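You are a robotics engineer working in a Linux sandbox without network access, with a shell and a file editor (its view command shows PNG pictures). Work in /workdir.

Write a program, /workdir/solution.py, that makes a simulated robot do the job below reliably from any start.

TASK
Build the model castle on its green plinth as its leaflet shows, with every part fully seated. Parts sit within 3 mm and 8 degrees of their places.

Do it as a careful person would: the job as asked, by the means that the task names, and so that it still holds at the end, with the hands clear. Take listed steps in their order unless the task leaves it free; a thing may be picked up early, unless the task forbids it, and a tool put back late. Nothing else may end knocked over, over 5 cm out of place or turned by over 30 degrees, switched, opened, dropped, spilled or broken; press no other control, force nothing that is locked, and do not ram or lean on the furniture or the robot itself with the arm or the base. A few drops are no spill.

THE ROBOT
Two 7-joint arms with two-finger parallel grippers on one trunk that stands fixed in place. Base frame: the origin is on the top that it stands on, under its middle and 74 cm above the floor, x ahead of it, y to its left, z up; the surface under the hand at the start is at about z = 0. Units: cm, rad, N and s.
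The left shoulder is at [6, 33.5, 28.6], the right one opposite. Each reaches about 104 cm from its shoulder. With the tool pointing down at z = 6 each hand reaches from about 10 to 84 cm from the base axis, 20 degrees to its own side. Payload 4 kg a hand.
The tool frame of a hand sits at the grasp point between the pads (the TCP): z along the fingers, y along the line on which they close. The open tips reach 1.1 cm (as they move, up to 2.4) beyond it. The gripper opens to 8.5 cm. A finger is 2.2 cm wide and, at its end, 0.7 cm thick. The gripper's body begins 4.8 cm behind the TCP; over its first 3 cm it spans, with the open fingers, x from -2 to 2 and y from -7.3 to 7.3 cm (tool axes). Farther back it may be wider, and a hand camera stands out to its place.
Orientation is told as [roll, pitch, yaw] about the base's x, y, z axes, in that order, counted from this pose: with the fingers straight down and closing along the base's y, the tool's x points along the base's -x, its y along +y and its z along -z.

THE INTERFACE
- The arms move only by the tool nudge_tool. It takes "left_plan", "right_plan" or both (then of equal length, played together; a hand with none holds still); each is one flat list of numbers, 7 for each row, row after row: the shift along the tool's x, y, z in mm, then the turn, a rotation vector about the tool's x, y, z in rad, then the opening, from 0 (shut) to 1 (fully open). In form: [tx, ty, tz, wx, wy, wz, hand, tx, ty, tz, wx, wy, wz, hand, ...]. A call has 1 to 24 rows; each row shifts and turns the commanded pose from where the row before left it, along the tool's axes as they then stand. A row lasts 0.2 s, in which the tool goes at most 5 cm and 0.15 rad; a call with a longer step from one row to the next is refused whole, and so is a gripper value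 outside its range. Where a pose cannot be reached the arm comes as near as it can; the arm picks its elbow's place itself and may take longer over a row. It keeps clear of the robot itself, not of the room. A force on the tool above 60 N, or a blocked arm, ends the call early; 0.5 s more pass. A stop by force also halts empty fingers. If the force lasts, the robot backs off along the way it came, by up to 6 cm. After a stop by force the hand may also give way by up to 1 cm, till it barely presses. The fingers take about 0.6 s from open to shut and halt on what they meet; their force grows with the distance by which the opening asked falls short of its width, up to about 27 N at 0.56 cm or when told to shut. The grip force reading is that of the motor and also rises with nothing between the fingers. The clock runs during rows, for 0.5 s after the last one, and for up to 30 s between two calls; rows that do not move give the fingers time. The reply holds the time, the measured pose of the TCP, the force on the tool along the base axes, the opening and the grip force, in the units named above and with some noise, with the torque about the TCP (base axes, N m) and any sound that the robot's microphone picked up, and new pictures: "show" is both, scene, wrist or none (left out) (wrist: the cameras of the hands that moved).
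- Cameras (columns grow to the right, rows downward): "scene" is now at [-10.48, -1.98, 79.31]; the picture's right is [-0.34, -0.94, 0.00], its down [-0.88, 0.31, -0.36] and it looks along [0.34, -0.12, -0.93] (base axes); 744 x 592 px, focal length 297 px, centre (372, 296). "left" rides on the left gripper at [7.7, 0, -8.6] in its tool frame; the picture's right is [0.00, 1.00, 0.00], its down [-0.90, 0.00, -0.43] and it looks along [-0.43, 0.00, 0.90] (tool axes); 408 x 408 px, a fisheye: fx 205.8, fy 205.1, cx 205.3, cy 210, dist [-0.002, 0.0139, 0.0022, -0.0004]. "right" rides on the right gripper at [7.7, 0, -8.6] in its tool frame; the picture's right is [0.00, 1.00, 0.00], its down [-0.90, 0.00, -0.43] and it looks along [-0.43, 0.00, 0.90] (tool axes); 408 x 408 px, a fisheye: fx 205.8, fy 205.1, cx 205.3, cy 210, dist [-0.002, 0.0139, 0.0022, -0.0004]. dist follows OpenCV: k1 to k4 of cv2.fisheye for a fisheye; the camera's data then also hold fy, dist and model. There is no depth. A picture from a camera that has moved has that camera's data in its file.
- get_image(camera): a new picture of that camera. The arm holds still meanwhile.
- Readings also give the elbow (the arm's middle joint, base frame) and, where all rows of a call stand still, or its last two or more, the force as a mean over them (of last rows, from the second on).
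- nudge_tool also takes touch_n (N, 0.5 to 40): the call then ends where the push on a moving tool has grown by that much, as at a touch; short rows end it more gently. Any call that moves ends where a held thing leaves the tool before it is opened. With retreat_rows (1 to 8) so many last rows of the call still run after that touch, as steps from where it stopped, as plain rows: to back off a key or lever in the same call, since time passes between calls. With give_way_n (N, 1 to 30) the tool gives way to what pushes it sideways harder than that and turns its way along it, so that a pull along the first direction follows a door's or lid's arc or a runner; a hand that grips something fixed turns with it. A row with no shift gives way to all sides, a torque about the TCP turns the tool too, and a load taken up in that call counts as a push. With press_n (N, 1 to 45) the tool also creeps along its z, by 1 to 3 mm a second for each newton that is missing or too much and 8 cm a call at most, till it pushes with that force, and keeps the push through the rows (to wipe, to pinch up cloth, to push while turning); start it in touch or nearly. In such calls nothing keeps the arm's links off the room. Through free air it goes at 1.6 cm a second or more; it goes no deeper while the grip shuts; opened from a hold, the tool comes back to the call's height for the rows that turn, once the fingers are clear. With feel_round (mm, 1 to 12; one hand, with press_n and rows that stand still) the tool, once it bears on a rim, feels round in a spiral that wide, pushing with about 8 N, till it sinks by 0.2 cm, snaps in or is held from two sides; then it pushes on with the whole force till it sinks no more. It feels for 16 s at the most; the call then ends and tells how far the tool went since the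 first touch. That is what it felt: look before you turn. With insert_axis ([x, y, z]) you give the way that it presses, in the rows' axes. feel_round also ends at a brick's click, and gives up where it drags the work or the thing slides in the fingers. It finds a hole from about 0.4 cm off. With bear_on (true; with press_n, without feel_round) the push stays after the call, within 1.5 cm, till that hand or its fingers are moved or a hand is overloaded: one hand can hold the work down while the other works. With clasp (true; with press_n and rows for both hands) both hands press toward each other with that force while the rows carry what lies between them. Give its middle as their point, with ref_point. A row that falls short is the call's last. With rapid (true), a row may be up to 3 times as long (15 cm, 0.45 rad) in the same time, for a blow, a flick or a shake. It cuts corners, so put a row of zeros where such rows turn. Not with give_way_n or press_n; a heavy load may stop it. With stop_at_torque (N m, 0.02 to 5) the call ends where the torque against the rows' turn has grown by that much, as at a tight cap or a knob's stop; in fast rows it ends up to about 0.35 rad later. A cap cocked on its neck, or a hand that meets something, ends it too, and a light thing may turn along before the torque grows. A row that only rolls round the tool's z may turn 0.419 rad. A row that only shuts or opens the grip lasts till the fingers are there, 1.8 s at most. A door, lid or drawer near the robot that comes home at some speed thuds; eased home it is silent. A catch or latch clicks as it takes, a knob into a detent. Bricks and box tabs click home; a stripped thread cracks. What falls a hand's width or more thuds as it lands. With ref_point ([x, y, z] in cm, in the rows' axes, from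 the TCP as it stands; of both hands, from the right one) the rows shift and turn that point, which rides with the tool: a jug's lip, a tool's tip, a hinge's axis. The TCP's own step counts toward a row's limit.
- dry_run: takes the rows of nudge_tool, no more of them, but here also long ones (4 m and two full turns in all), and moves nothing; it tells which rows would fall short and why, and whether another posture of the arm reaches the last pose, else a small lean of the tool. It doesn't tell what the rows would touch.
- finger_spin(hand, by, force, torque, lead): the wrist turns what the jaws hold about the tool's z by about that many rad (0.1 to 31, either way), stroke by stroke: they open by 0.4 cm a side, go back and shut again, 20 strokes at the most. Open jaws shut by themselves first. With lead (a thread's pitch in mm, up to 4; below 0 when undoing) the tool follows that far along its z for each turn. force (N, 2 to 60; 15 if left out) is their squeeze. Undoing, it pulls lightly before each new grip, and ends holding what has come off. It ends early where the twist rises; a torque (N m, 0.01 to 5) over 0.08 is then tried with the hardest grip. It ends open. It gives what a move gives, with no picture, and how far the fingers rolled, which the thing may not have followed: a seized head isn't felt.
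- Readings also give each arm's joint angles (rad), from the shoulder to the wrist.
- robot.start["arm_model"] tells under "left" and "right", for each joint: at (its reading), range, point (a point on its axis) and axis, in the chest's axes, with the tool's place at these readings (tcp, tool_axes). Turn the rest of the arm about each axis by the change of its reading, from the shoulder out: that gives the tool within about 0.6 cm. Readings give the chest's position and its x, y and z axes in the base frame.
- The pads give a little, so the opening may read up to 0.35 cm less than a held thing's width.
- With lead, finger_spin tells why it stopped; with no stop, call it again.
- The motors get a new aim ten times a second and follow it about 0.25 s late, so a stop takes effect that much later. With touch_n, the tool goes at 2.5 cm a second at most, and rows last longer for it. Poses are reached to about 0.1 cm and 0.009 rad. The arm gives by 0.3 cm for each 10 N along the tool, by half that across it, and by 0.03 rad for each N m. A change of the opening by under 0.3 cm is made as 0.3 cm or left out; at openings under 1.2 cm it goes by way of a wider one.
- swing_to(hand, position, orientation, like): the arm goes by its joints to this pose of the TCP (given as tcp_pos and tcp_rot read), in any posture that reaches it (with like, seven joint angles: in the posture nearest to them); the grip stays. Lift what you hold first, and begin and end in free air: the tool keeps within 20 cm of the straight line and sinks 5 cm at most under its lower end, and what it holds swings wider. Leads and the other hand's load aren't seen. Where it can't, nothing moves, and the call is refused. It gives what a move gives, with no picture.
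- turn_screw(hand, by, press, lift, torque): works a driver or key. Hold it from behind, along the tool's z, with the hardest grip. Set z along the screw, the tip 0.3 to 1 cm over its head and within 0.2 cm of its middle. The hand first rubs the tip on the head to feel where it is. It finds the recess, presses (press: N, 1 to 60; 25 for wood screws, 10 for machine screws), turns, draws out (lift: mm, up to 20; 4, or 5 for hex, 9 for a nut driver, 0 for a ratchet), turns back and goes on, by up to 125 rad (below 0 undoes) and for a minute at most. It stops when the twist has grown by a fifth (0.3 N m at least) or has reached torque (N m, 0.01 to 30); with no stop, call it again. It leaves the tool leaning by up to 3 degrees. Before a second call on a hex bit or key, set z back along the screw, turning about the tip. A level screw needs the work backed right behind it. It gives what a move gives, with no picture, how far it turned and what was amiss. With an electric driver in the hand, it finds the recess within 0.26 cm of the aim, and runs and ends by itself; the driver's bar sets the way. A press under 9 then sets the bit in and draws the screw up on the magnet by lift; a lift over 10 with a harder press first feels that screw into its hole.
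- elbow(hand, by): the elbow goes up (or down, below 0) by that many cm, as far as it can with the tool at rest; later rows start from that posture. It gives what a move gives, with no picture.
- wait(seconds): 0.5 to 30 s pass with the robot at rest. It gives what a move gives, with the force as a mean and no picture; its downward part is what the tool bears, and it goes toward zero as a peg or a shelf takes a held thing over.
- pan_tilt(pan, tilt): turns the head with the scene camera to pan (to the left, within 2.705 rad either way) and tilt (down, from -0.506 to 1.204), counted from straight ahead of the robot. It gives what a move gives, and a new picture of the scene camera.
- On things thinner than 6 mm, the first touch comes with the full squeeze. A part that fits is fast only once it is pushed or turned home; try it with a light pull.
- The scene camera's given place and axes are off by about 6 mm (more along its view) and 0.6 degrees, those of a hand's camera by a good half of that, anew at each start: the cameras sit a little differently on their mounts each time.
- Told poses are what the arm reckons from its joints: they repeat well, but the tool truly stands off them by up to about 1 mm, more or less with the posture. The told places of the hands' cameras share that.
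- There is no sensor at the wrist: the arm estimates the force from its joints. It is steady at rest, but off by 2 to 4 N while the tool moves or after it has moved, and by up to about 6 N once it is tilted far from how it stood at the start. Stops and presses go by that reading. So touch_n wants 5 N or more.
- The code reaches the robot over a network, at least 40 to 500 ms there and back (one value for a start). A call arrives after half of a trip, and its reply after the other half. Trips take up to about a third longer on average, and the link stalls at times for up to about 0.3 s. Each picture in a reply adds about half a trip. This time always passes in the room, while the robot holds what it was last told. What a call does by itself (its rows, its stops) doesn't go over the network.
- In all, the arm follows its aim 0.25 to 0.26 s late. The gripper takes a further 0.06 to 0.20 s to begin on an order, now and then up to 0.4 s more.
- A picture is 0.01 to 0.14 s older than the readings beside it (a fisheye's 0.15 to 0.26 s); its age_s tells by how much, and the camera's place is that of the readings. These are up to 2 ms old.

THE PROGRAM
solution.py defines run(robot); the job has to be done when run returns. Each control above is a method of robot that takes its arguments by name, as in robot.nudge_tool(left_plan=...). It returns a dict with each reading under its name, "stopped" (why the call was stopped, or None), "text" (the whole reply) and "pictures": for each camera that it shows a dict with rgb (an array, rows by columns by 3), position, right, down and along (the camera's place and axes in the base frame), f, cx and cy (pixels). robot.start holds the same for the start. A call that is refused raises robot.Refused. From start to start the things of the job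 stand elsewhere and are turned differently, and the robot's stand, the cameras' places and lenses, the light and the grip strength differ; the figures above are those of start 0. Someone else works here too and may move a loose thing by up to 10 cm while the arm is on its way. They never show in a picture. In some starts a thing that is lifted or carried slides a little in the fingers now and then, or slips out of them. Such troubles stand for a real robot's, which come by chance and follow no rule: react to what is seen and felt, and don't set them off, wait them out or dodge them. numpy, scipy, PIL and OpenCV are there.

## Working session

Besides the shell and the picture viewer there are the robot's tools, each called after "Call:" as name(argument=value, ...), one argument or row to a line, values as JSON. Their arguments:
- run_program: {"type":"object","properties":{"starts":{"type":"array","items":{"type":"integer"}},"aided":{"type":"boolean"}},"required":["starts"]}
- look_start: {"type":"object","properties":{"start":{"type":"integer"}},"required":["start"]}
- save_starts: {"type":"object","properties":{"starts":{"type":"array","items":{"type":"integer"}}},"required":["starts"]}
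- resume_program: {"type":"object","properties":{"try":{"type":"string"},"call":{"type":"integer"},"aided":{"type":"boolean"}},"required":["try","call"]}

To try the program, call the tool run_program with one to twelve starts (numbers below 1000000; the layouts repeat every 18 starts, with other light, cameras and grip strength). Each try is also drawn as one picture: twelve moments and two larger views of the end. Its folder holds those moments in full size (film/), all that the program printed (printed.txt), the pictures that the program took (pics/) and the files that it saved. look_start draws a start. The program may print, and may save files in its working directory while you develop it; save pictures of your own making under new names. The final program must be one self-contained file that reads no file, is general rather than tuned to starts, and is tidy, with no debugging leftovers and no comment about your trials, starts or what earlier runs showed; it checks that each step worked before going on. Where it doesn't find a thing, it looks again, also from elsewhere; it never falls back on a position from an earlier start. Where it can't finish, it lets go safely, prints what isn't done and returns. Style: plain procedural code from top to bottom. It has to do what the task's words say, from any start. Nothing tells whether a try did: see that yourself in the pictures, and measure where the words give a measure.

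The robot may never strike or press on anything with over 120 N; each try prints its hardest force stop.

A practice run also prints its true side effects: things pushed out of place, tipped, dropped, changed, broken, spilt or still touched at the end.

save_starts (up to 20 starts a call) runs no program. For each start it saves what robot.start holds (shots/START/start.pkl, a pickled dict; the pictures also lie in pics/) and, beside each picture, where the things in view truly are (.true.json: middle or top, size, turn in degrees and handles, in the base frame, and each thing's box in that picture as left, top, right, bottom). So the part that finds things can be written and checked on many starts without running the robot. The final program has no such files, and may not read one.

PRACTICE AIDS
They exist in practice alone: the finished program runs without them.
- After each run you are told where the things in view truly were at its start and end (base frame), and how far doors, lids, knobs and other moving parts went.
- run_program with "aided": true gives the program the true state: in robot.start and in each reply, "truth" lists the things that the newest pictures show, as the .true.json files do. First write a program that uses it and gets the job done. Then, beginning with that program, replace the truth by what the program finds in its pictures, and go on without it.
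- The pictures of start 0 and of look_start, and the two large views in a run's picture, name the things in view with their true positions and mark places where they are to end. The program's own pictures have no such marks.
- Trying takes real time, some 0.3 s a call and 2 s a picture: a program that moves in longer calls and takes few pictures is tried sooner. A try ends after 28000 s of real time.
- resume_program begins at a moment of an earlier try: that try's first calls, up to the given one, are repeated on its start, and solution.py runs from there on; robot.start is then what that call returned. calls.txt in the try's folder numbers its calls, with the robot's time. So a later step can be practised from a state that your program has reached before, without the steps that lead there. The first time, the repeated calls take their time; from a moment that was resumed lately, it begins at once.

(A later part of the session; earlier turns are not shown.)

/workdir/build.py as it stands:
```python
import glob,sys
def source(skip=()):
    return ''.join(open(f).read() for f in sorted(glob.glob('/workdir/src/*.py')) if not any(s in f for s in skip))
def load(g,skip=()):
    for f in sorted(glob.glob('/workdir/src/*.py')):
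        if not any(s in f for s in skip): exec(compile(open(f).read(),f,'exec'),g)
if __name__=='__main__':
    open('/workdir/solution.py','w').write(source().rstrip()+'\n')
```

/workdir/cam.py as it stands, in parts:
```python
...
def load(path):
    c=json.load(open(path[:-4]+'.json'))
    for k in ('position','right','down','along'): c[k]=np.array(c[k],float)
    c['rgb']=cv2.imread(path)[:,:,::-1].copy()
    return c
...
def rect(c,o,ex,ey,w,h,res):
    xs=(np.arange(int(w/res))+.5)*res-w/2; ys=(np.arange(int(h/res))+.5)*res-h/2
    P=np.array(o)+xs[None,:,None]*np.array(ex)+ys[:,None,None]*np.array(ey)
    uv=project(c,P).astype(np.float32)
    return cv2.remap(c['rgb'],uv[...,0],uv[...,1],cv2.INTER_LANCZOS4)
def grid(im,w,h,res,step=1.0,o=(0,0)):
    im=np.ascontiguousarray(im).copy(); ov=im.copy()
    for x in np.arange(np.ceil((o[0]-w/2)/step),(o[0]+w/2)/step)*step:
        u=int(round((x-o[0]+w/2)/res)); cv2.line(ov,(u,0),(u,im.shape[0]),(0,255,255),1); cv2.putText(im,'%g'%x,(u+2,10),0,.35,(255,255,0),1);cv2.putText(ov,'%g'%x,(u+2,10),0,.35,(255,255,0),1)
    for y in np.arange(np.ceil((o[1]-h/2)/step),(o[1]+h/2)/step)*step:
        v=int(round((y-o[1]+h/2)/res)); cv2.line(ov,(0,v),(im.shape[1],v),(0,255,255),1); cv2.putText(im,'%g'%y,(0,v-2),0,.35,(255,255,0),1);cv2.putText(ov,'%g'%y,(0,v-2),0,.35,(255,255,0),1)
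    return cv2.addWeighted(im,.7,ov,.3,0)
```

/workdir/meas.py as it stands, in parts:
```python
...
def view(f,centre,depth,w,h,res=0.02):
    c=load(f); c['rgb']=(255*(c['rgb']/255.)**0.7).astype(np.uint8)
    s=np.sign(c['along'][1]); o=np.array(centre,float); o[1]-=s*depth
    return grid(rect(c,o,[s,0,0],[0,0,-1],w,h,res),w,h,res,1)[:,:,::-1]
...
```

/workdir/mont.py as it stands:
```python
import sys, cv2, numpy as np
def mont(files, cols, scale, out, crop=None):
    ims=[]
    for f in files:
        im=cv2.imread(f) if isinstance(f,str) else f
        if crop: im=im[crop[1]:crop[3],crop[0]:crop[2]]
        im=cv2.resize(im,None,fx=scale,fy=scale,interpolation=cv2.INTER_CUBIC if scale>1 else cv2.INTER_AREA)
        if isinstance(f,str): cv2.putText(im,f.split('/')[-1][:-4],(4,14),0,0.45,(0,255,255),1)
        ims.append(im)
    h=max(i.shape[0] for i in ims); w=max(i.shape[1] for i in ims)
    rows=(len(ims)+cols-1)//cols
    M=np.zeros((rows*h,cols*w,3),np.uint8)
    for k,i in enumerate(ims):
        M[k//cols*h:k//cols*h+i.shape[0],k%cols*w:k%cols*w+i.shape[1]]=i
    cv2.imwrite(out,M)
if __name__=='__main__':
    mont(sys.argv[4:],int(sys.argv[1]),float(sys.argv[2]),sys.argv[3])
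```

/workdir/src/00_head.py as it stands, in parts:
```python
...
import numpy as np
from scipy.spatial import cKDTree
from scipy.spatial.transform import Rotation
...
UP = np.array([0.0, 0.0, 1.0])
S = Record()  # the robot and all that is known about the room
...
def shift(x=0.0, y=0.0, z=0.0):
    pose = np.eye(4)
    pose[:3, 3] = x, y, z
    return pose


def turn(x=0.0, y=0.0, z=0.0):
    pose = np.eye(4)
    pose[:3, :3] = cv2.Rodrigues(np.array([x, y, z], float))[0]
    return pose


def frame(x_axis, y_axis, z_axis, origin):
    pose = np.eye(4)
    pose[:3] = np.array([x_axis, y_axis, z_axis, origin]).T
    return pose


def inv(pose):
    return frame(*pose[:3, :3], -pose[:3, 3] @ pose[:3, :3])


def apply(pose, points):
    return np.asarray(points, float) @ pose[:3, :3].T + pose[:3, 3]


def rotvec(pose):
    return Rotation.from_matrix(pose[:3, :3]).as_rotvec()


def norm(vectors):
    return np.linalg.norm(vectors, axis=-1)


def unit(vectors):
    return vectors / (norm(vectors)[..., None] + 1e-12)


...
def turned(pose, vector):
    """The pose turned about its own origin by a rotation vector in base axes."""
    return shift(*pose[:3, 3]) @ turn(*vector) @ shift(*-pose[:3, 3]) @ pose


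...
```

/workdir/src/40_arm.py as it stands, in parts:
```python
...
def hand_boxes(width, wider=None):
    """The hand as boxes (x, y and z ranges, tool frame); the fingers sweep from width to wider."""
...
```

View /workdir/v/a.png

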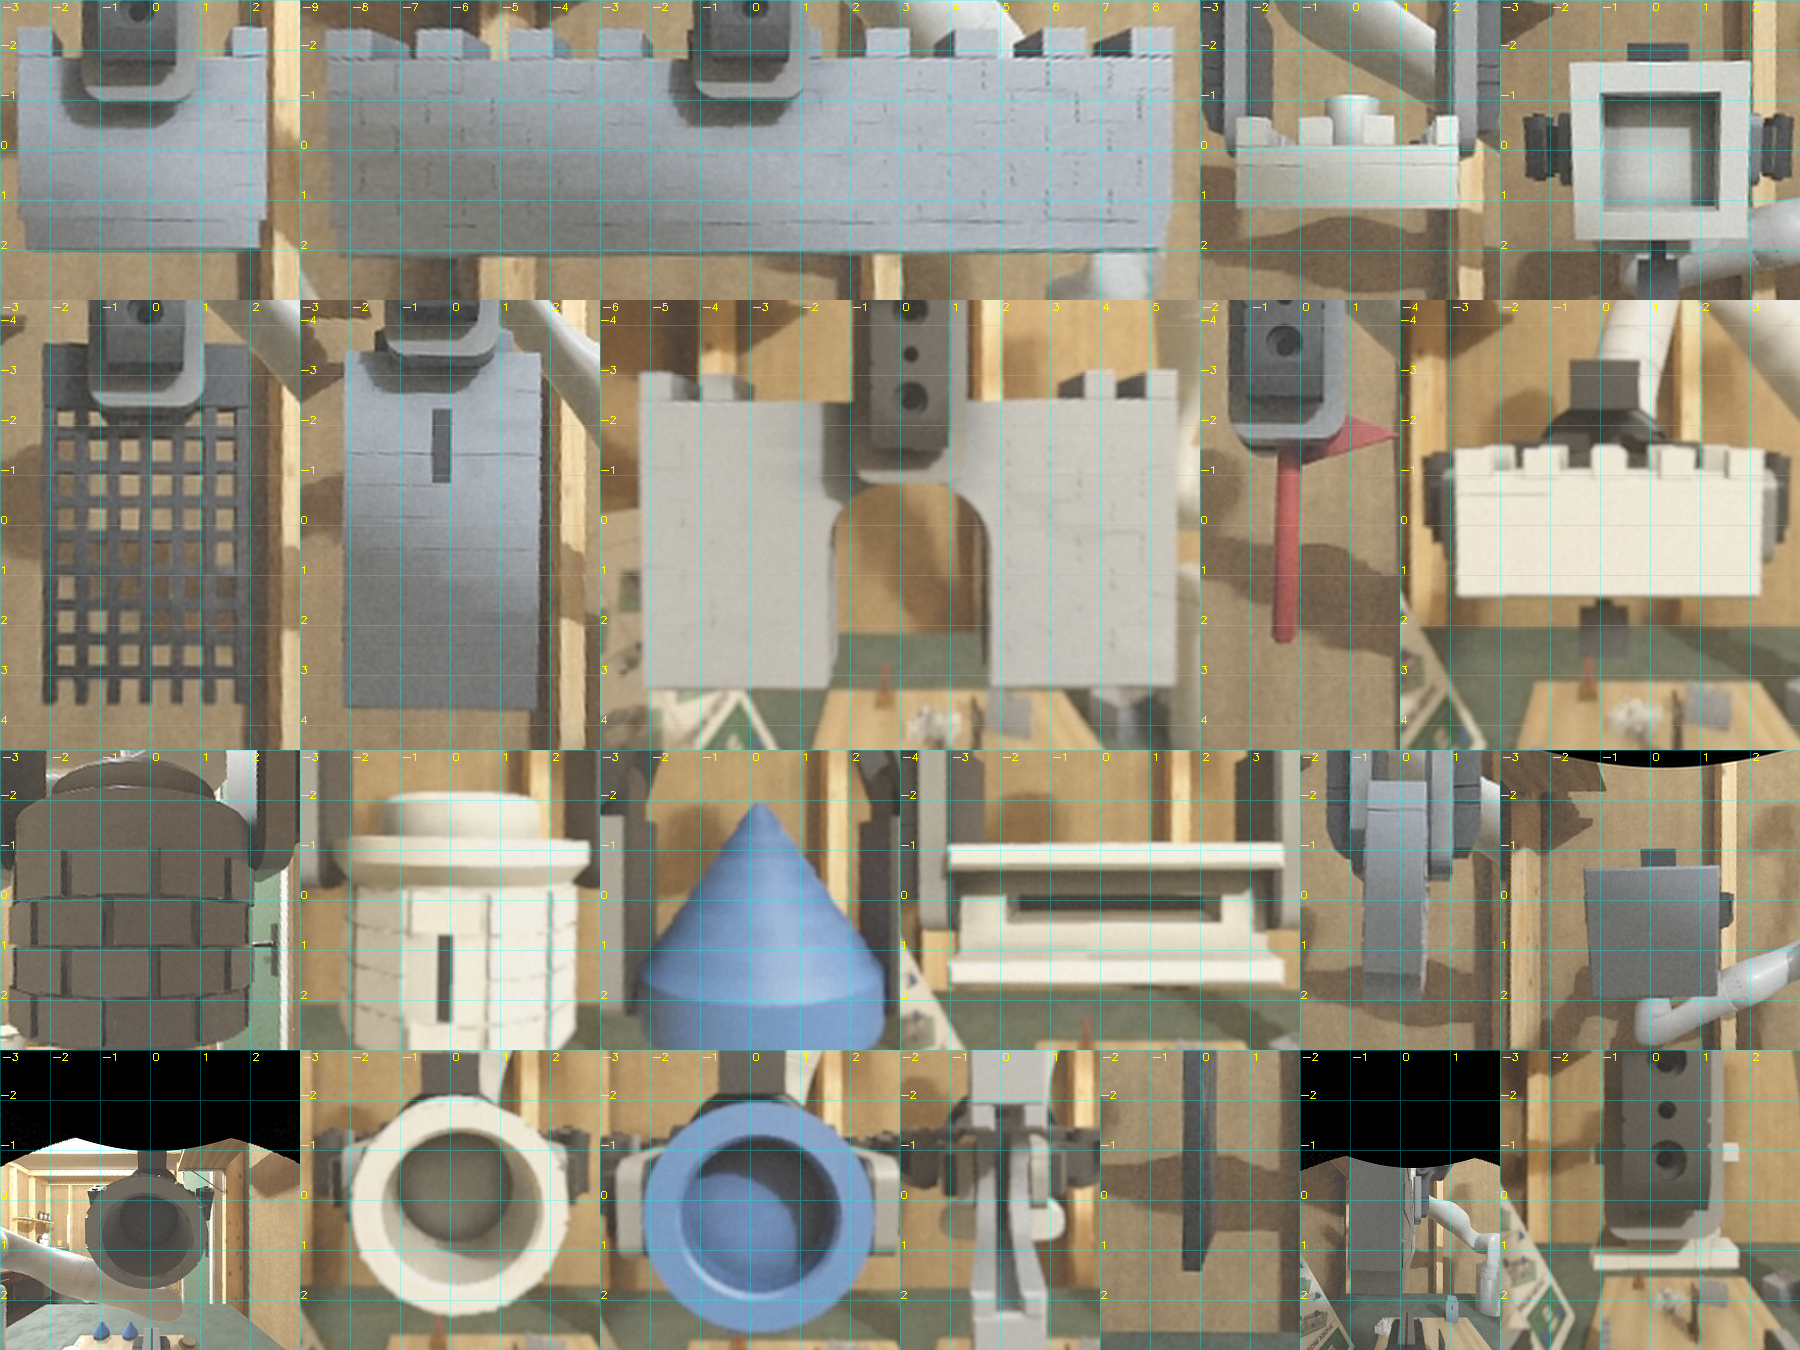

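```bash
cd /workdir; python3 mont.py 3 1.4 v/a.png runs/002_start0/pics/0{24,26,28,31,33,36}_right.png; python3 -c "
from cam import *
for n in (24,26,28,31,33,36):
    c=load('runs/002_start0/pics/0%d_right.png'%n); print(c['position'],c['along'],c['right'])
"; cat runs/002_start0/pics/024_right.json
```

```text
[24.4  -8.64 16.62] [ 0.4336 -0.0037 -0.9012] [ 0.0031  1.     -0.0026]
[28.21 -8.48 20.5 ] [ 0.4331 -0.0036 -0.9013] [ 0.003   1.     -0.0024]
[ 20.33 -13.93  15.73] [ 0.4269 -0.0024 -0.9043] [ 3.7e-03  1.0e+00 -9.0e-04]
[20.31 -3.14 15.62] [ 0.4346  0.003  -0.9006] [-0.0026  1.      0.0021]
[ 30.23 -13.93  15.52] [ 0.4287  0.0044 -0.9034] [-0.0024  1.      0.0037]
[30.39 -3.06 15.59] [ 0.4266 -0.0021 -0.9045] [ 2.0e-04  1.0e+00 -2.2e-03]
{"position": [24.4, -8.64, 16.62], "right": [0.0031, 1.0, -0.0026], "down": [0.9012, -0.0016, 0.4336], "along": [0.4336, -0.0037, -0.9012], "f": 205.8, "cx": 205.3, "cy": 210.0, "fy": 205.1, "dist": [-0.002, 0.0139, 0.0022, -0.0004], "model": "fisheye", "age_s": 0.168}
```

View /workdir/v/a.png

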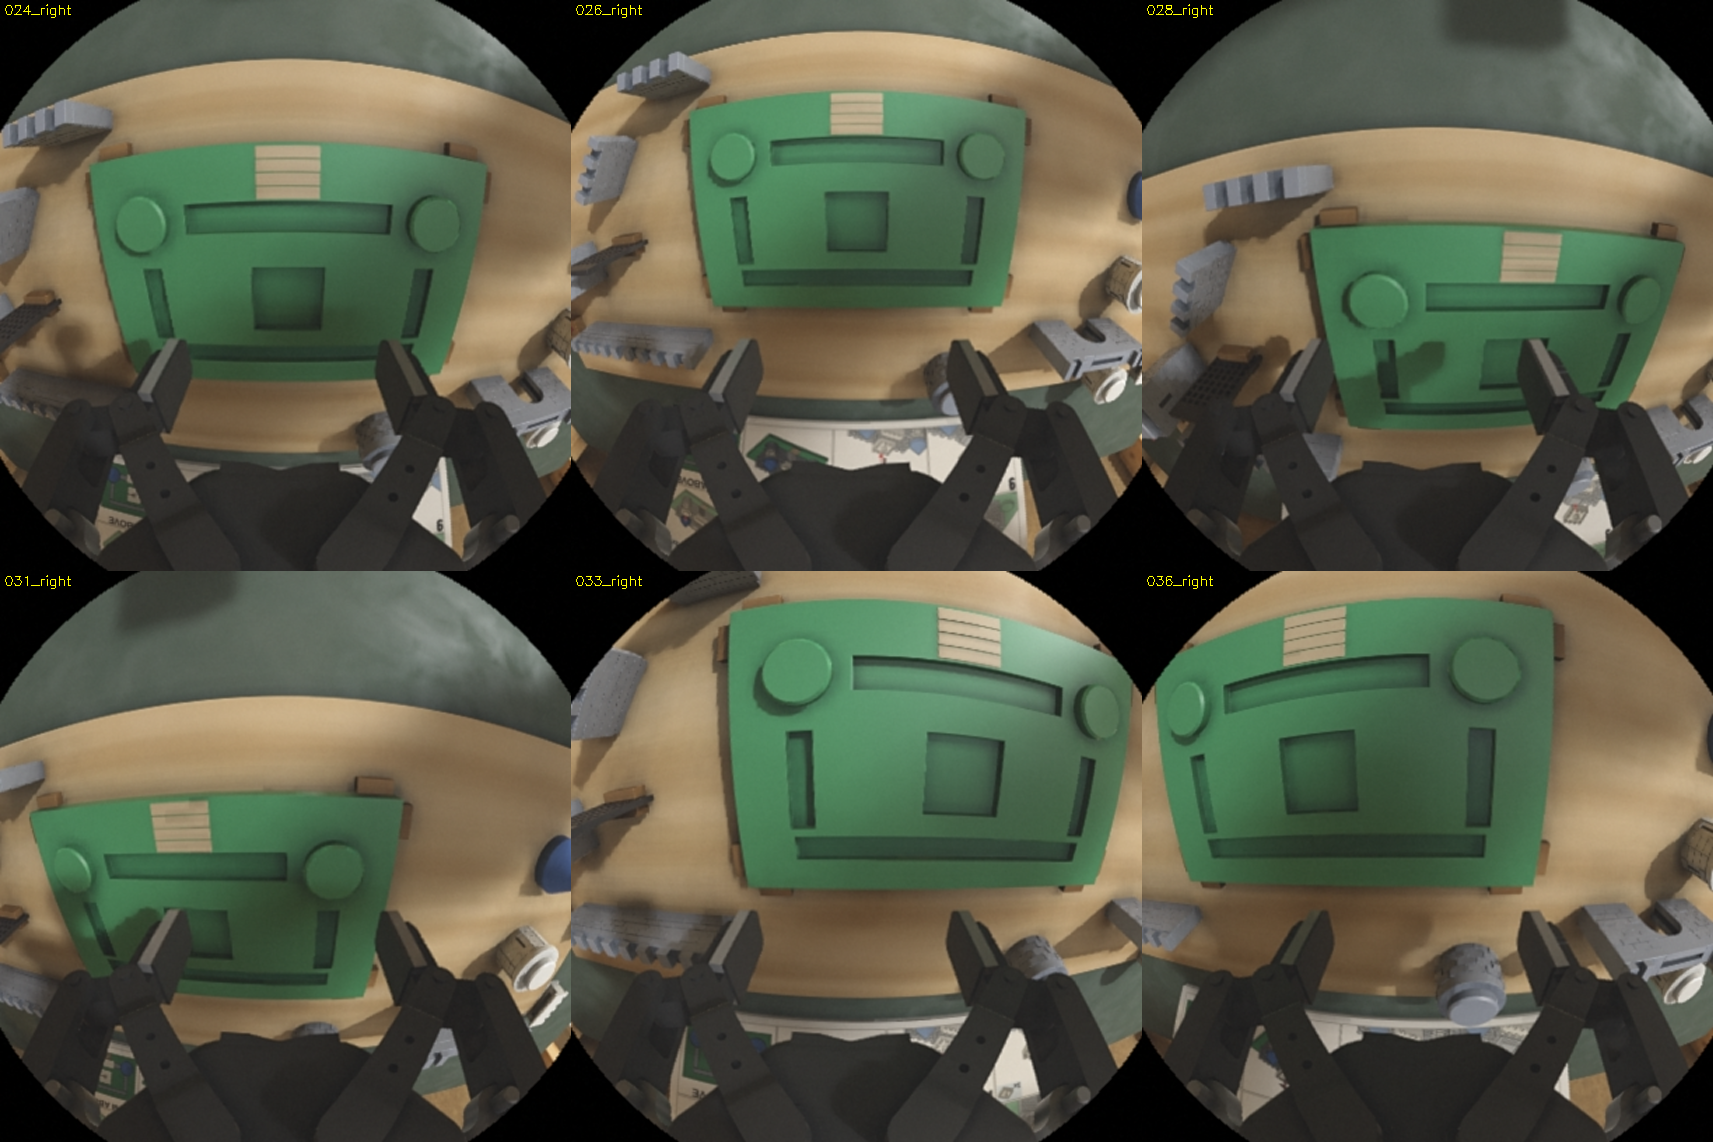

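```bash
cd /workdir; cat > t1.py <<'E'
from cam import *; from mont import mont
ims=[]
for n in (24,26,33,36):
    c=load('runs/002_start0/pics/0%d_right.png'%n)
    im=rect(c,[30.5,-8.5,2.3],[0,-1,0],[-1,0,0],26,18,0.03).astype(float)
    g=im[...,1]; g=np.clip((g-40)*2,0,255).astype(np.uint8)
    ims.append(grid(np.dstack([g]*3),26,18,0.03))
mont(ims,2,1,'v/a.png')
E
python3 t1.py
```

```text
(no output)
```

View /workdir/v/a.png

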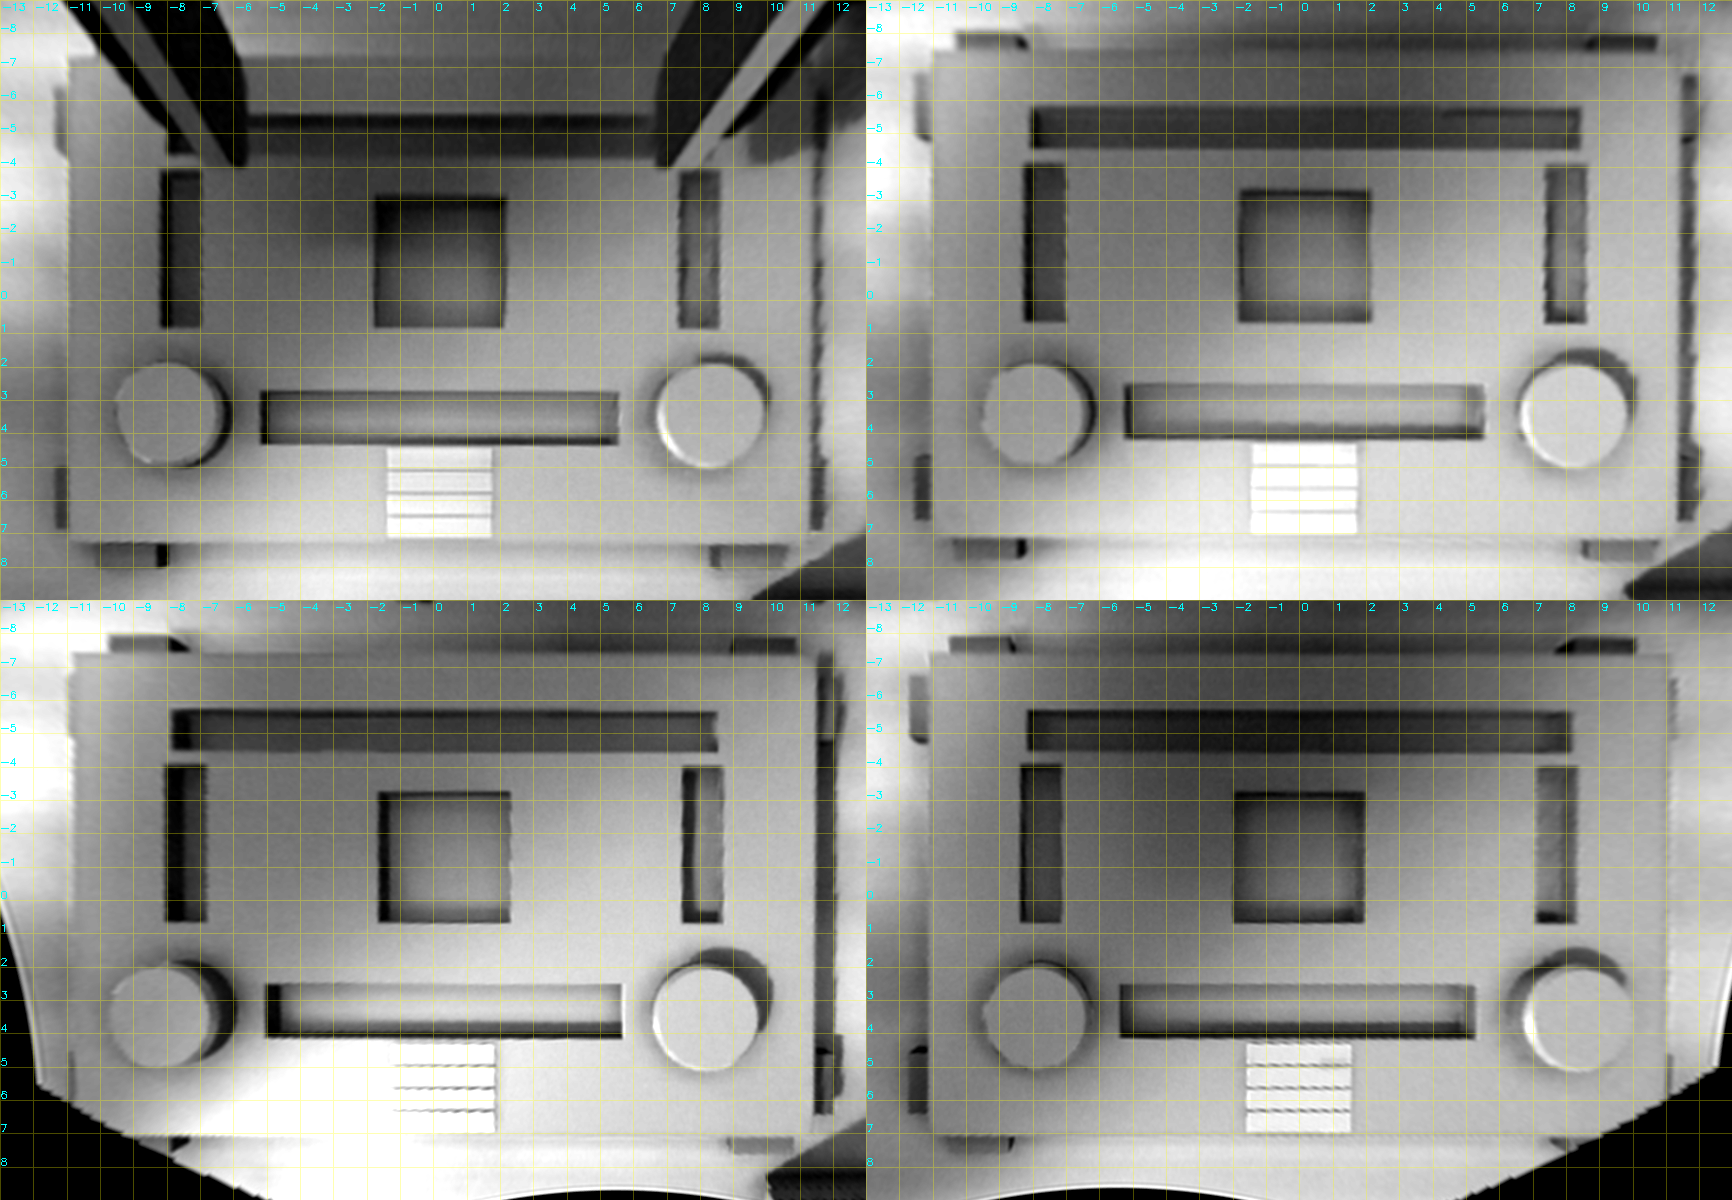

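```bash
cd /workdir; cat > src/10_shapes.py <<'E'
# ---------------------------------------------------------------- shapes
# A shape is made of solids that are added or cut away in turn. Its origin is the middle of its
# underside. A solid is a square or round column, given by its levels: (z, length, width).

VOXEL = 0.1


def column(*levels, at=(0, 0), round=False, cut=False, pose=np.eye(4)):
    return Record(levels=np.array(levels, float), pose=shift(*at) @ pose, round=round, cut=cut)


def block(length, width, bottom, top, **options):
    return column((bottom, length, width), (top, length, width), **options)


def drum(*levels, **options):
    return column(*[(z, diameter, diameter) for z, diameter in levels], round=True, **options)


def merlons(places, length, width, bottom, rows=(0,), height=0.6):
    return [block(length, width, bottom, bottom + height, at=(x, y)) for x in places for y in rows]


def inside(solids, points):
    result = np.zeros(points.shape[:-1], bool)
    for solid in solids:
        x, y, z = np.moveaxis(apply(inv(solid.pose), points), -1, 0)
        heights, lengths, widths = solid.levels.T
        u, v = 2 * x / np.interp(z, heights, lengths), 2 * y / np.interp(z, heights, widths)
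        within = np.hypot(u, v) if solid.round else np.maximum(abs(u), abs(v))
        result[(within < 1) & (z > heights[0]) & (z < heights[-1])] = not solid.cut
    return result


def sharp_edges(solids, step):
    """Points along the real edges of a shape, with each edge's direction and its way out."""
    ends = []
    for solid in solids:
        if solid.round:
            angles = np.linspace(0, 2 * np.pi, max(8, int(np.pi * solid.levels[:, 1].max() / step)) + 1)
            outline = np.c_[np.cos(angles), np.sin(angles)] / (1 + np.cos(angles[1] / 2)) * 2
        else:
            outline = np.array([(1, 1), (-1, 1), (-1, -1), (1, -1), (1, 1)])
        rings = [apply(solid.pose, np.c_[outline * size / 2, np.full(len(outline), z)]) for z, *size in solid.levels]
        ends += [pair for ring in rings for pair in zip(ring, ring[1:])]
        if not solid.round:
            ends += [pair for low, high in zip(rings, rings[1:]) for pair in zip(low[1:], high[1:])]
    points, along = [], []
    for a, b in ends:
        if norm(b - a) > 0.12:
            count = max(1, round(norm(b - a) / step))
            points += [a + (b - a) * (k + 0.5) / count for k in range(count)]
            along += [unit(b - a)] * count
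    points, along = np.array(points), np.array(along)
    across = unit(np.cross(along, [0.31, 0.52, 0.8]))
    angles = np.linspace(0, 2 * np.pi, 24, endpoint=False)[:, None, None]
    probes = np.cos(angles) * across + np.sin(angles) * np.cross(along, across)
    filled = inside(solids, points + 0.08 * probes)
    share, out = filled.mean(0), -unit((probes * filled[..., None]).sum(0))
    real = (share > 0.05) & (share < 0.95) & (abs(share - 0.5) > 0.07)
    real[[pair[1] for pair in cKDTree(points).query_pairs(0.03)]] = False
    return points[real], along[real], out[real]


def round_sides(solids, step):
    """Heights on the round solids that stand on the shape's axis, with radius and its slope."""
    sides = []
    for solid in solids:
        if solid.round and not solid.cut and np.allclose(solid.pose, np.eye(4)):
            for (z0, d0, _), (z1, d1, _) in zip(solid.levels, solid.levels[1:]):
                count = round((z1 - z0) / step)
                sides += [(z0 + (z1 - z0) * s, (d0 + (d1 - d0) * s) / 2, (d1 - d0) / (z1 - z0) / 2)
                          for s in (np.arange(count) + 0.5) / max(count, 1)]
    return np.array(sides).reshape(-1, 3)


def make_shape(solids, step=0.3, **facts):
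    corners = np.vstack([apply(s.pose, [(length / 2 * x, width / 2 * y, z) for x in (-1, 1) for y in (-1, 1)])
                         for s in solids if not s.cut for z, length, width in s.levels])
    bounds = np.c_[corners.min(0), corners.max(0)]
    cells = np.stack(np.meshgrid(*[np.arange(a - VOXEL / 2, b + VOXEL, VOXEL) for a, b in bounds], indexing="ij"), -1)
    voxels = inside(solids, cells.astype(np.float32))
    surface = cells[voxels & ~ndimage.binary_erosion(voxels)]
    skin = surface[np.unique(np.round(surface / 0.4), axis=0, return_index=True)[1]]
    edges = sharp_edges(solids, step)
    return Record(solids=solids, bounds=bounds, middle=bounds.mean(1), voxels=voxels, edges=edges,
                  sides=round_sides(solids, step), skin=np.vstack([skin, edges[0]]), **facts)


def wall(length, count):
    merlon = length / (2 * count - 1)
    return [block(length - 0.3, 1.2, 0, 0.6), block(length, 1.2, 0.6, 4.0),
            *merlons(np.linspace(merlon - length, length - merlon, count) / 2, merlon, 1.2, 4.0)]


BOARD_MIDDLE, BOARD_SIZE, BOARD_TOP = np.array([0.0, 3.0]), np.array([75.0, 31.0]), 0.9
TABLE_SIZE = np.array([122.0, 84.0])
E
sed -i 's/^from scipy.spatial import cKDTree/from scipy import ndimage\nfrom scipy.spatial import cKDTree/' src/00_head.py
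cat > src/20_edges.py <<'E'
# ---------------------------------------------------------------- fitting shapes to pictures

def make_view(picture, hand=None):
    """A picture with its camera's told pose; a hand's view also keeps where that hand was."""
    told = frame(picture["right"], picture["down"], picture["along"], picture["position"])
    told[:3, :3] = Rotation.from_matrix(told[:3, :3]).as_matrix()
    return Record(rgb=np.asarray(picture["rgb"]), told=told, camera=hand or "scene", dist=picture.get("dist"),
                  focal=np.array([picture["f"], picture.get("fy", picture["f"])]),
                  centre=np.array([picture["cx"], picture["cy"]]) - 0.5, blockers=[],
                  smooth=cv2.GaussianBlur(np.asarray(picture["rgb"], np.float32), (0, 0), 0.6))


def camera_pose(view):
    return view.told @ S.mount[view.camera]


def project(view, points):
    local = apply(inv(camera_pose(view)), points)
    if view.dist is None:
        return local[..., :2] / np.maximum(local[..., 2:], 1e-3) * view.focal + view.centre
    off = np.hypot(local[..., 0], local[..., 1]) + 1e-9
    angle = np.arctan2(off, local[..., 2])
    bent = angle * np.polyval([*view.dist[::-1], 1], np.minimum(angle, 1.6) ** 2)
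    return local[..., :2] * (bent / off)[..., None] * view.focal + view.centre


def sample(image, pixels):
    """The image's values at pixels, which may lie between its own."""
    flat = pixels.reshape(-1, 2).astype(np.float32)
    rows = np.resize(flat, (len(flat) // 1024 + 1, 1024, 2))
    values = cv2.remap(image, rows, None, cv2.INTER_LINEAR, borderMode=cv2.BORDER_REPLICATE)
    return values.reshape(-1, *image.shape[2:])[:len(flat)].reshape(pixels.shape[:-1] + image.shape[2:])


def in_picture(view, pixels, margin=4):
    size = np.array(view.rgb.shape[1::-1])
    within = ((pixels > margin) & (pixels < size - margin)).all(-1)
    return within if view.dist is None else within & (norm(pixels - view.centre) < 226 - margin)


def crossing(box, points, eye):
    """Where the lines from points to the eye enter and leave a box, as shares of their length."""
    way = eye - points
    reach = (box.T[:, None] - points) / np.where(abs(way) < 1e-9, 1e-9, way)
    return np.maximum(reach.min(0).max(-1), 0), np.minimum(reach.max(0).min(-1), 1)


def behind(shape, points, eye):
    """Which points (in the shape's frame) the shape hides from the eye."""
    enter, leave = crossing(shape.bounds, points, eye)
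    hidden = enter < leave
    if hidden.any():
        start, way = points[hidden], eye - points[hidden]
        count = int(((leave - enter)[hidden] * norm(way)).max() / 0.15) + 2
        shares = np.linspace(enter[hidden], leave[hidden], count)[..., None]
        cells = ((start + way * shares - shape.bounds[:, 0]) / VOXEL + 1).astype(int)
        cells = np.clip(cells, 0, np.array(shape.voxels.shape) - 1)
        hidden[hidden] = shape.voxels[cells[..., 0], cells[..., 1], cells[..., 2]].any(0)
    return hidden


def outline(shape, eye):
    """The edges and round sides that an eye (in the shape's frame) sees: points and directions."""
    points, along, out = shape.edges
    if len(shape.sides):
        z, radius, slope = np.tile(shape.sides, (2, 1)).T
        cosine = (radius + slope * (eye[2] - z)) / (np.hypot(*eye[:2]) + 1e-9)
        angle = np.arctan2(eye[1], eye[0]) + np.arccos(np.clip(cosine, -1, 1)) * np.repeat([1, -1], len(z) // 2)
        radial = np.c_[np.cos(angle), np.sin(angle), 0 * angle]
        rim = abs(cosine) < 1
        points = np.vstack([points, (radial * radius[:, None] + UP * z[:, None])[rim]])
        along = np.vstack([along, unit(radial * slope[:, None] + UP)[rim]])
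        out = np.vstack([out, unit(radial - UP * slope[:, None])[rim]])
    seen = ~behind(shape, points + 0.11 * out, eye)
    return points[seen], along[seen], out[seen]


def unblocked(view, points, others=()):
    """Which points the view shows, in spite of the hands and of other things (shape, pose)."""
    eye = camera_pose(view)[:3, 3]
    clear = in_picture(view, project(view, points))
    for boxes, pose in view.blockers:
        local, local_eye = apply(inv(pose), points), apply(inv(pose), eye)
        for box in boxes:
            enter, leave = crossing(box, local, local_eye)
            clear &= enter >= leave
    for shape, pose in others:
        clear[clear] = ~behind(shape, apply(inv(pose), points[clear]), apply(inv(pose), eye))
    return clear


def seen_edges(view, shape, pose, others=()):
    points, along, out = outline(shape, apply(inv(pose), camera_pose(view)[:3, 3]))
    clear = unblocked(view, apply(pose, points + 0.11 * out), others)
    return points[clear], along[clear], out[clear]


def match_edges(view, pose, edges, reach):
    """Looks across each edge for the picture's nearest strong edge, up to reach pixels away.

    Gives the points, how each moves across its edge in the picture when it moves in space
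    (pixels per cm), the offset of what was found (pixels) and the weight of that find.
    """
    points = apply(pose, edges[0])
    pixels = project(view, points)
    rates = np.stack([project(view, points + axis) - pixels for axis in np.eye(3) * 0.01], 1) * 100
    along = np.einsum("ni,nij->nj", edges[1] @ pose[:3, :3].T, rates)
    length, along = norm(along), unit(along)
    across = along[:, ::-1] * (1, -1)
    offsets = np.arange(-reach - 1, reach + 1.1, 0.5)
    spots = pixels[:, None] + across[:, None] * offsets[:, None]
    profile = sum(sample(view.smooth, spots + along[:, None] * k) for k in (-1, 0, 1)) / 3
    slope = norm(profile[:, 2:] - profile[:, :-2]) / (norm(profile[:, 1:-1]) + 90)
    left, middle, right = slope[:, :-2], slope[:, 1:-1], slope[:, 2:]
    places = offsets[2:-2] + 0.25 * (right - left) / np.maximum(2 * middle - left - right, 1e-6)
    merit = ((middle > left) & (middle >= right)) * middle / (middle + 0.03) / (1 + (offsets[2:-2] / reach * 1.5) ** 2)
    best = np.arange(len(points)), merit.argmax(1)
    weight = (merit[best] > 0) * middle[best] ** 2 / (middle[best] ** 2 + 0.02 ** 2) * np.minimum(length / 8, 1)
    return points, np.einsum("nij,nj->ni", rates, across), np.where(weight > 0, places[best], 0), weight


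def twist_rows(points, rates, origin):
    return np.hstack([rates, np.cross(points - origin, rates)])


def robust(offsets, scale):
    return 1 / (1 + (offsets / scale) ** 2) ** 2
E
cat > fitplinth.py <<'E'
import build; build.load(globals())
from cam import load
import sys
S.mount={'right':np.eye(4)}
views=[make_view(load('runs/002_start0/pics/0%d_right.png'%n),'right') for n in (24,26,28,31,33,36)]
CAM=frame([0,1,0],[-.9024,0,-.431],[-.431,0,.9024],[7.7,0,-8.6])
for v in views: v.blockers=[(hand_boxes(8.5)[:-2],v.told@inv(CAM))]
P=dict(L=23.,W=15.,lv=5.2,lL=16.9,lW=1.3,su=8.,sv=1.8,sL=4.9,sW=1.3,kv=1.3,kL=4.1,kW=4.1,gv=-3.6,gL=11.1,gW=1.7,tu=8.,tv=-3.6,td=3.,th=.7,pL=3.2,pv=-4.5,pv2=-7.4)
def solids(p):
    p=Record(**p); D=.6
    return [block(p.L,p.W,-1.4,0),block(p.lL,p.lW,-D,0,at=(0,p.lv),cut=True),block(p.kL,p.kW,-D,0,at=(0,p.kv),cut=True),block(p.gL,p.gW,-D,0,at=(0,p.gv),cut=True),
     *[block(p.sW,p.sL,-D,0,at=(s*p.su,p.sv),cut=True) for s in(-1,1)],*[drum((0,p.td),(p.th,p.td),at=(s*p.tu,p.tv)) for s in(-1,1)]]
def edges(p):
    so=solids(p); e=sharp_edges(so,.3); return e
shape=make_shape(solids(P))
pose=shift(30.5,-8.5,2.3)@turn(z=-np.pi/2)
names=[k for k in P if k[0]!='p' and k not in('L','W')]
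for it,reach in enumerate([6,6,4,4,3,2,2,2,2]):
    shape=make_shape(solids(P))
    # derivative of edge points with parameters: nearest point on changed edge
    A=[];b=[];w=[]
    alt=[]
    for n in names:
        q=dict(P); q[n]+=.02; e=edges(q); alt.append((cKDTree(e[0]),e))
    for k,v in enumerate(views):
        e=seen_edges(v,shape,pose); m=e[0][:,2]>-.01; e=tuple(a[m] for a in e)
        pts,g,d,wt=match_edges(v,pose,e,reach)
        C=camera_pose(v); gl=g@C[:3,:3]
        rows=[twist_rows(pts,g,pose[:3,3]),-twist_rows(apply(inv(C),pts),gl,0)]
        rows.append(np.stack([((ee[0][t.query(e[0])[1]]-e[0])@pose[:3,:3].T*g).sum(1)/.02 for t,ee in alt],1))
        ex=np.zeros((len(pts),len(views),6)); ex[:,k]=twist_rows(pts,g,C[:3,3]); rows.append(ex.reshape(len(pts),-1))
        A.append(np.hstack(rows)); b.append(d); w.append(wt)
        v.last=(pts,g,d,wt)
    A=np.vstack(A);b=np.concatenate(b);w=np.concatenate(w)
    sig=np.r_[1,1,1,.002,.002,.02,[.3]*3,[.007]*3,[.1]*len(names),([.03]*3+[.001]*3)*len(views)]
    x=np.zeros(len(sig))
    for _ in range(5):
        ww=w*robust(b-A@x,reach/2.5)/.5**2/4
        x=np.linalg.solve((A*ww[:,None]).T@A+np.diag(sig**-2),(A*ww[:,None]).T@b)
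    pose=shift(*x[:3])@turned(pose,x[3:6]); S.mount['right']=S.mount['right']@shift(*x[6:9])@turn(*x[9:12])
    for n,dx in zip(names,x[12:]): P[n]+=dx
    print(reach,np.sqrt(np.average((b-A@x)**2,weights=ww)).round(3),pose[:3,3].round(3),rotvec(pose).round(4),S.mount['right'][:3,3].round(3),rotvec(S.mount['right']).round(4))
print({k:round(v,3) for k,v in P.items()}); print(x[12+len(names):].reshape(-1,6).round(3))
from mont import mont
ims=[]
for v in views:
    im=cv2.resize(v.rgb[:,:,::-1],None,fx=3,fy=3,interpolation=cv2.INTER_CUBIC)
    e=seen_edges(v,shape,pose)
    for u in project(v,apply(pose,e[0])): cv2.circle(im,tuple(((u+.5)*3-.5).round().astype(int)),1,(0,0,255),-1)
    ims.append(im[0:900,200:1100])
mont([ims[1],ims[4],ims[5],ims[2]],2,1,'v/a.png')
E
time python3 fitplinth.py
```

```text
6 0.65 [30.524 -8.667  1.966] [-4.0000e-04  6.0000e-04 -1.5694e+00] [-0.021  0.006 -0.049] [ 0.0064 -0.0002 -0.0035]
6 0.41 [30.543 -8.691  1.901] [-9.0000e-04  3.0000e-04 -1.5708e+00] [-0.028  0.018 -0.062] [ 0.0088 -0.0007 -0.0031]
4 0.316 [30.558 -8.706  1.91 ] [-1.4000e-03  2.0000e-04 -1.5715e+00] [-0.031  0.029 -0.073] [ 0.0086 -0.0015 -0.0027]
4 0.304 [30.563 -8.715  1.926] [-1.9000e-03  2.0000e-04 -1.5715e+00] [-0.031  0.039 -0.085] [ 0.0086 -0.0019 -0.0028]
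3 0.263 [30.566 -8.72   1.939] [-2.4000e-03  4.0000e-04 -1.5716e+00] [-0.031  0.047 -0.095] [ 0.0086 -0.0022 -0.0029]
2 0.222 [30.569 -8.724  1.951] [-2.7000e-03  5.0000e-04 -1.5715e+00] [-0.031  0.055 -0.105] [ 0.0086 -0.0024 -0.0031]
2 0.222 [30.571 -8.725  1.963] [-2.8000e-03  6.0000e-04 -1.5715e+00] [-0.031  0.064 -0.115] [ 0.0088 -0.0025 -0.0031]
2 0.222 [30.573 -8.726  1.975] [-3.0000e-03  7.0000e-04 -1.5715e+00] [-0.031  0.073 -0.125] [ 0.0089 -0.0025 -0.0031]
2 0.222 [30.576 -8.725  1.987] [-3.1000e-03  8.0000e-04 -1.5715e+00] [-0.031  0.082 -0.134] [ 0.009  -0.0025 -0.0031]
{'L': 23.0, 'W': 15.0, 'lv': np.float64(5.095), 'lL': np.float64(16.882), 'lW': np.float64(1.299), 'su': np.float64(8.009), 'sv': np.float64(1.604), 'sL': np.float64(4.883), 'sW': np.float64(1.272), 'kv': np.float64(1.193), 'kL': np.float64(4.081), 'kW': np.float64(4.084), 'gv': np.float64(-3.601), 'gL': np.float64(11.062), 'gW': np.float64(1.692), 'tu': np.float64(7.97), 'tv': np.float64(-3.614), 'td': np.float64(3.139), 'th': np.float64(0.669), 'pL': 3.2, 'pv': -4.5, 'pv2': -7.4}
[[-0.008 -0.01  -0.01  -0.     0.     0.   ]
 [ 0.025  0.002  0.012 -0.    -0.001 -0.   ]
 [-0.009  0.004  0.002 -0.     0.    -0.   ]
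 [-0.    -0.009 -0.007 -0.    -0.    -0.   ]
 [-0.008  0.011 -0.002  0.     0.    -0.   ]
 [ 0.001  0.001  0.005  0.     0.     0.   ]]
real	0m8.289s
user	0m8.001s
sys	0m0.797s
```

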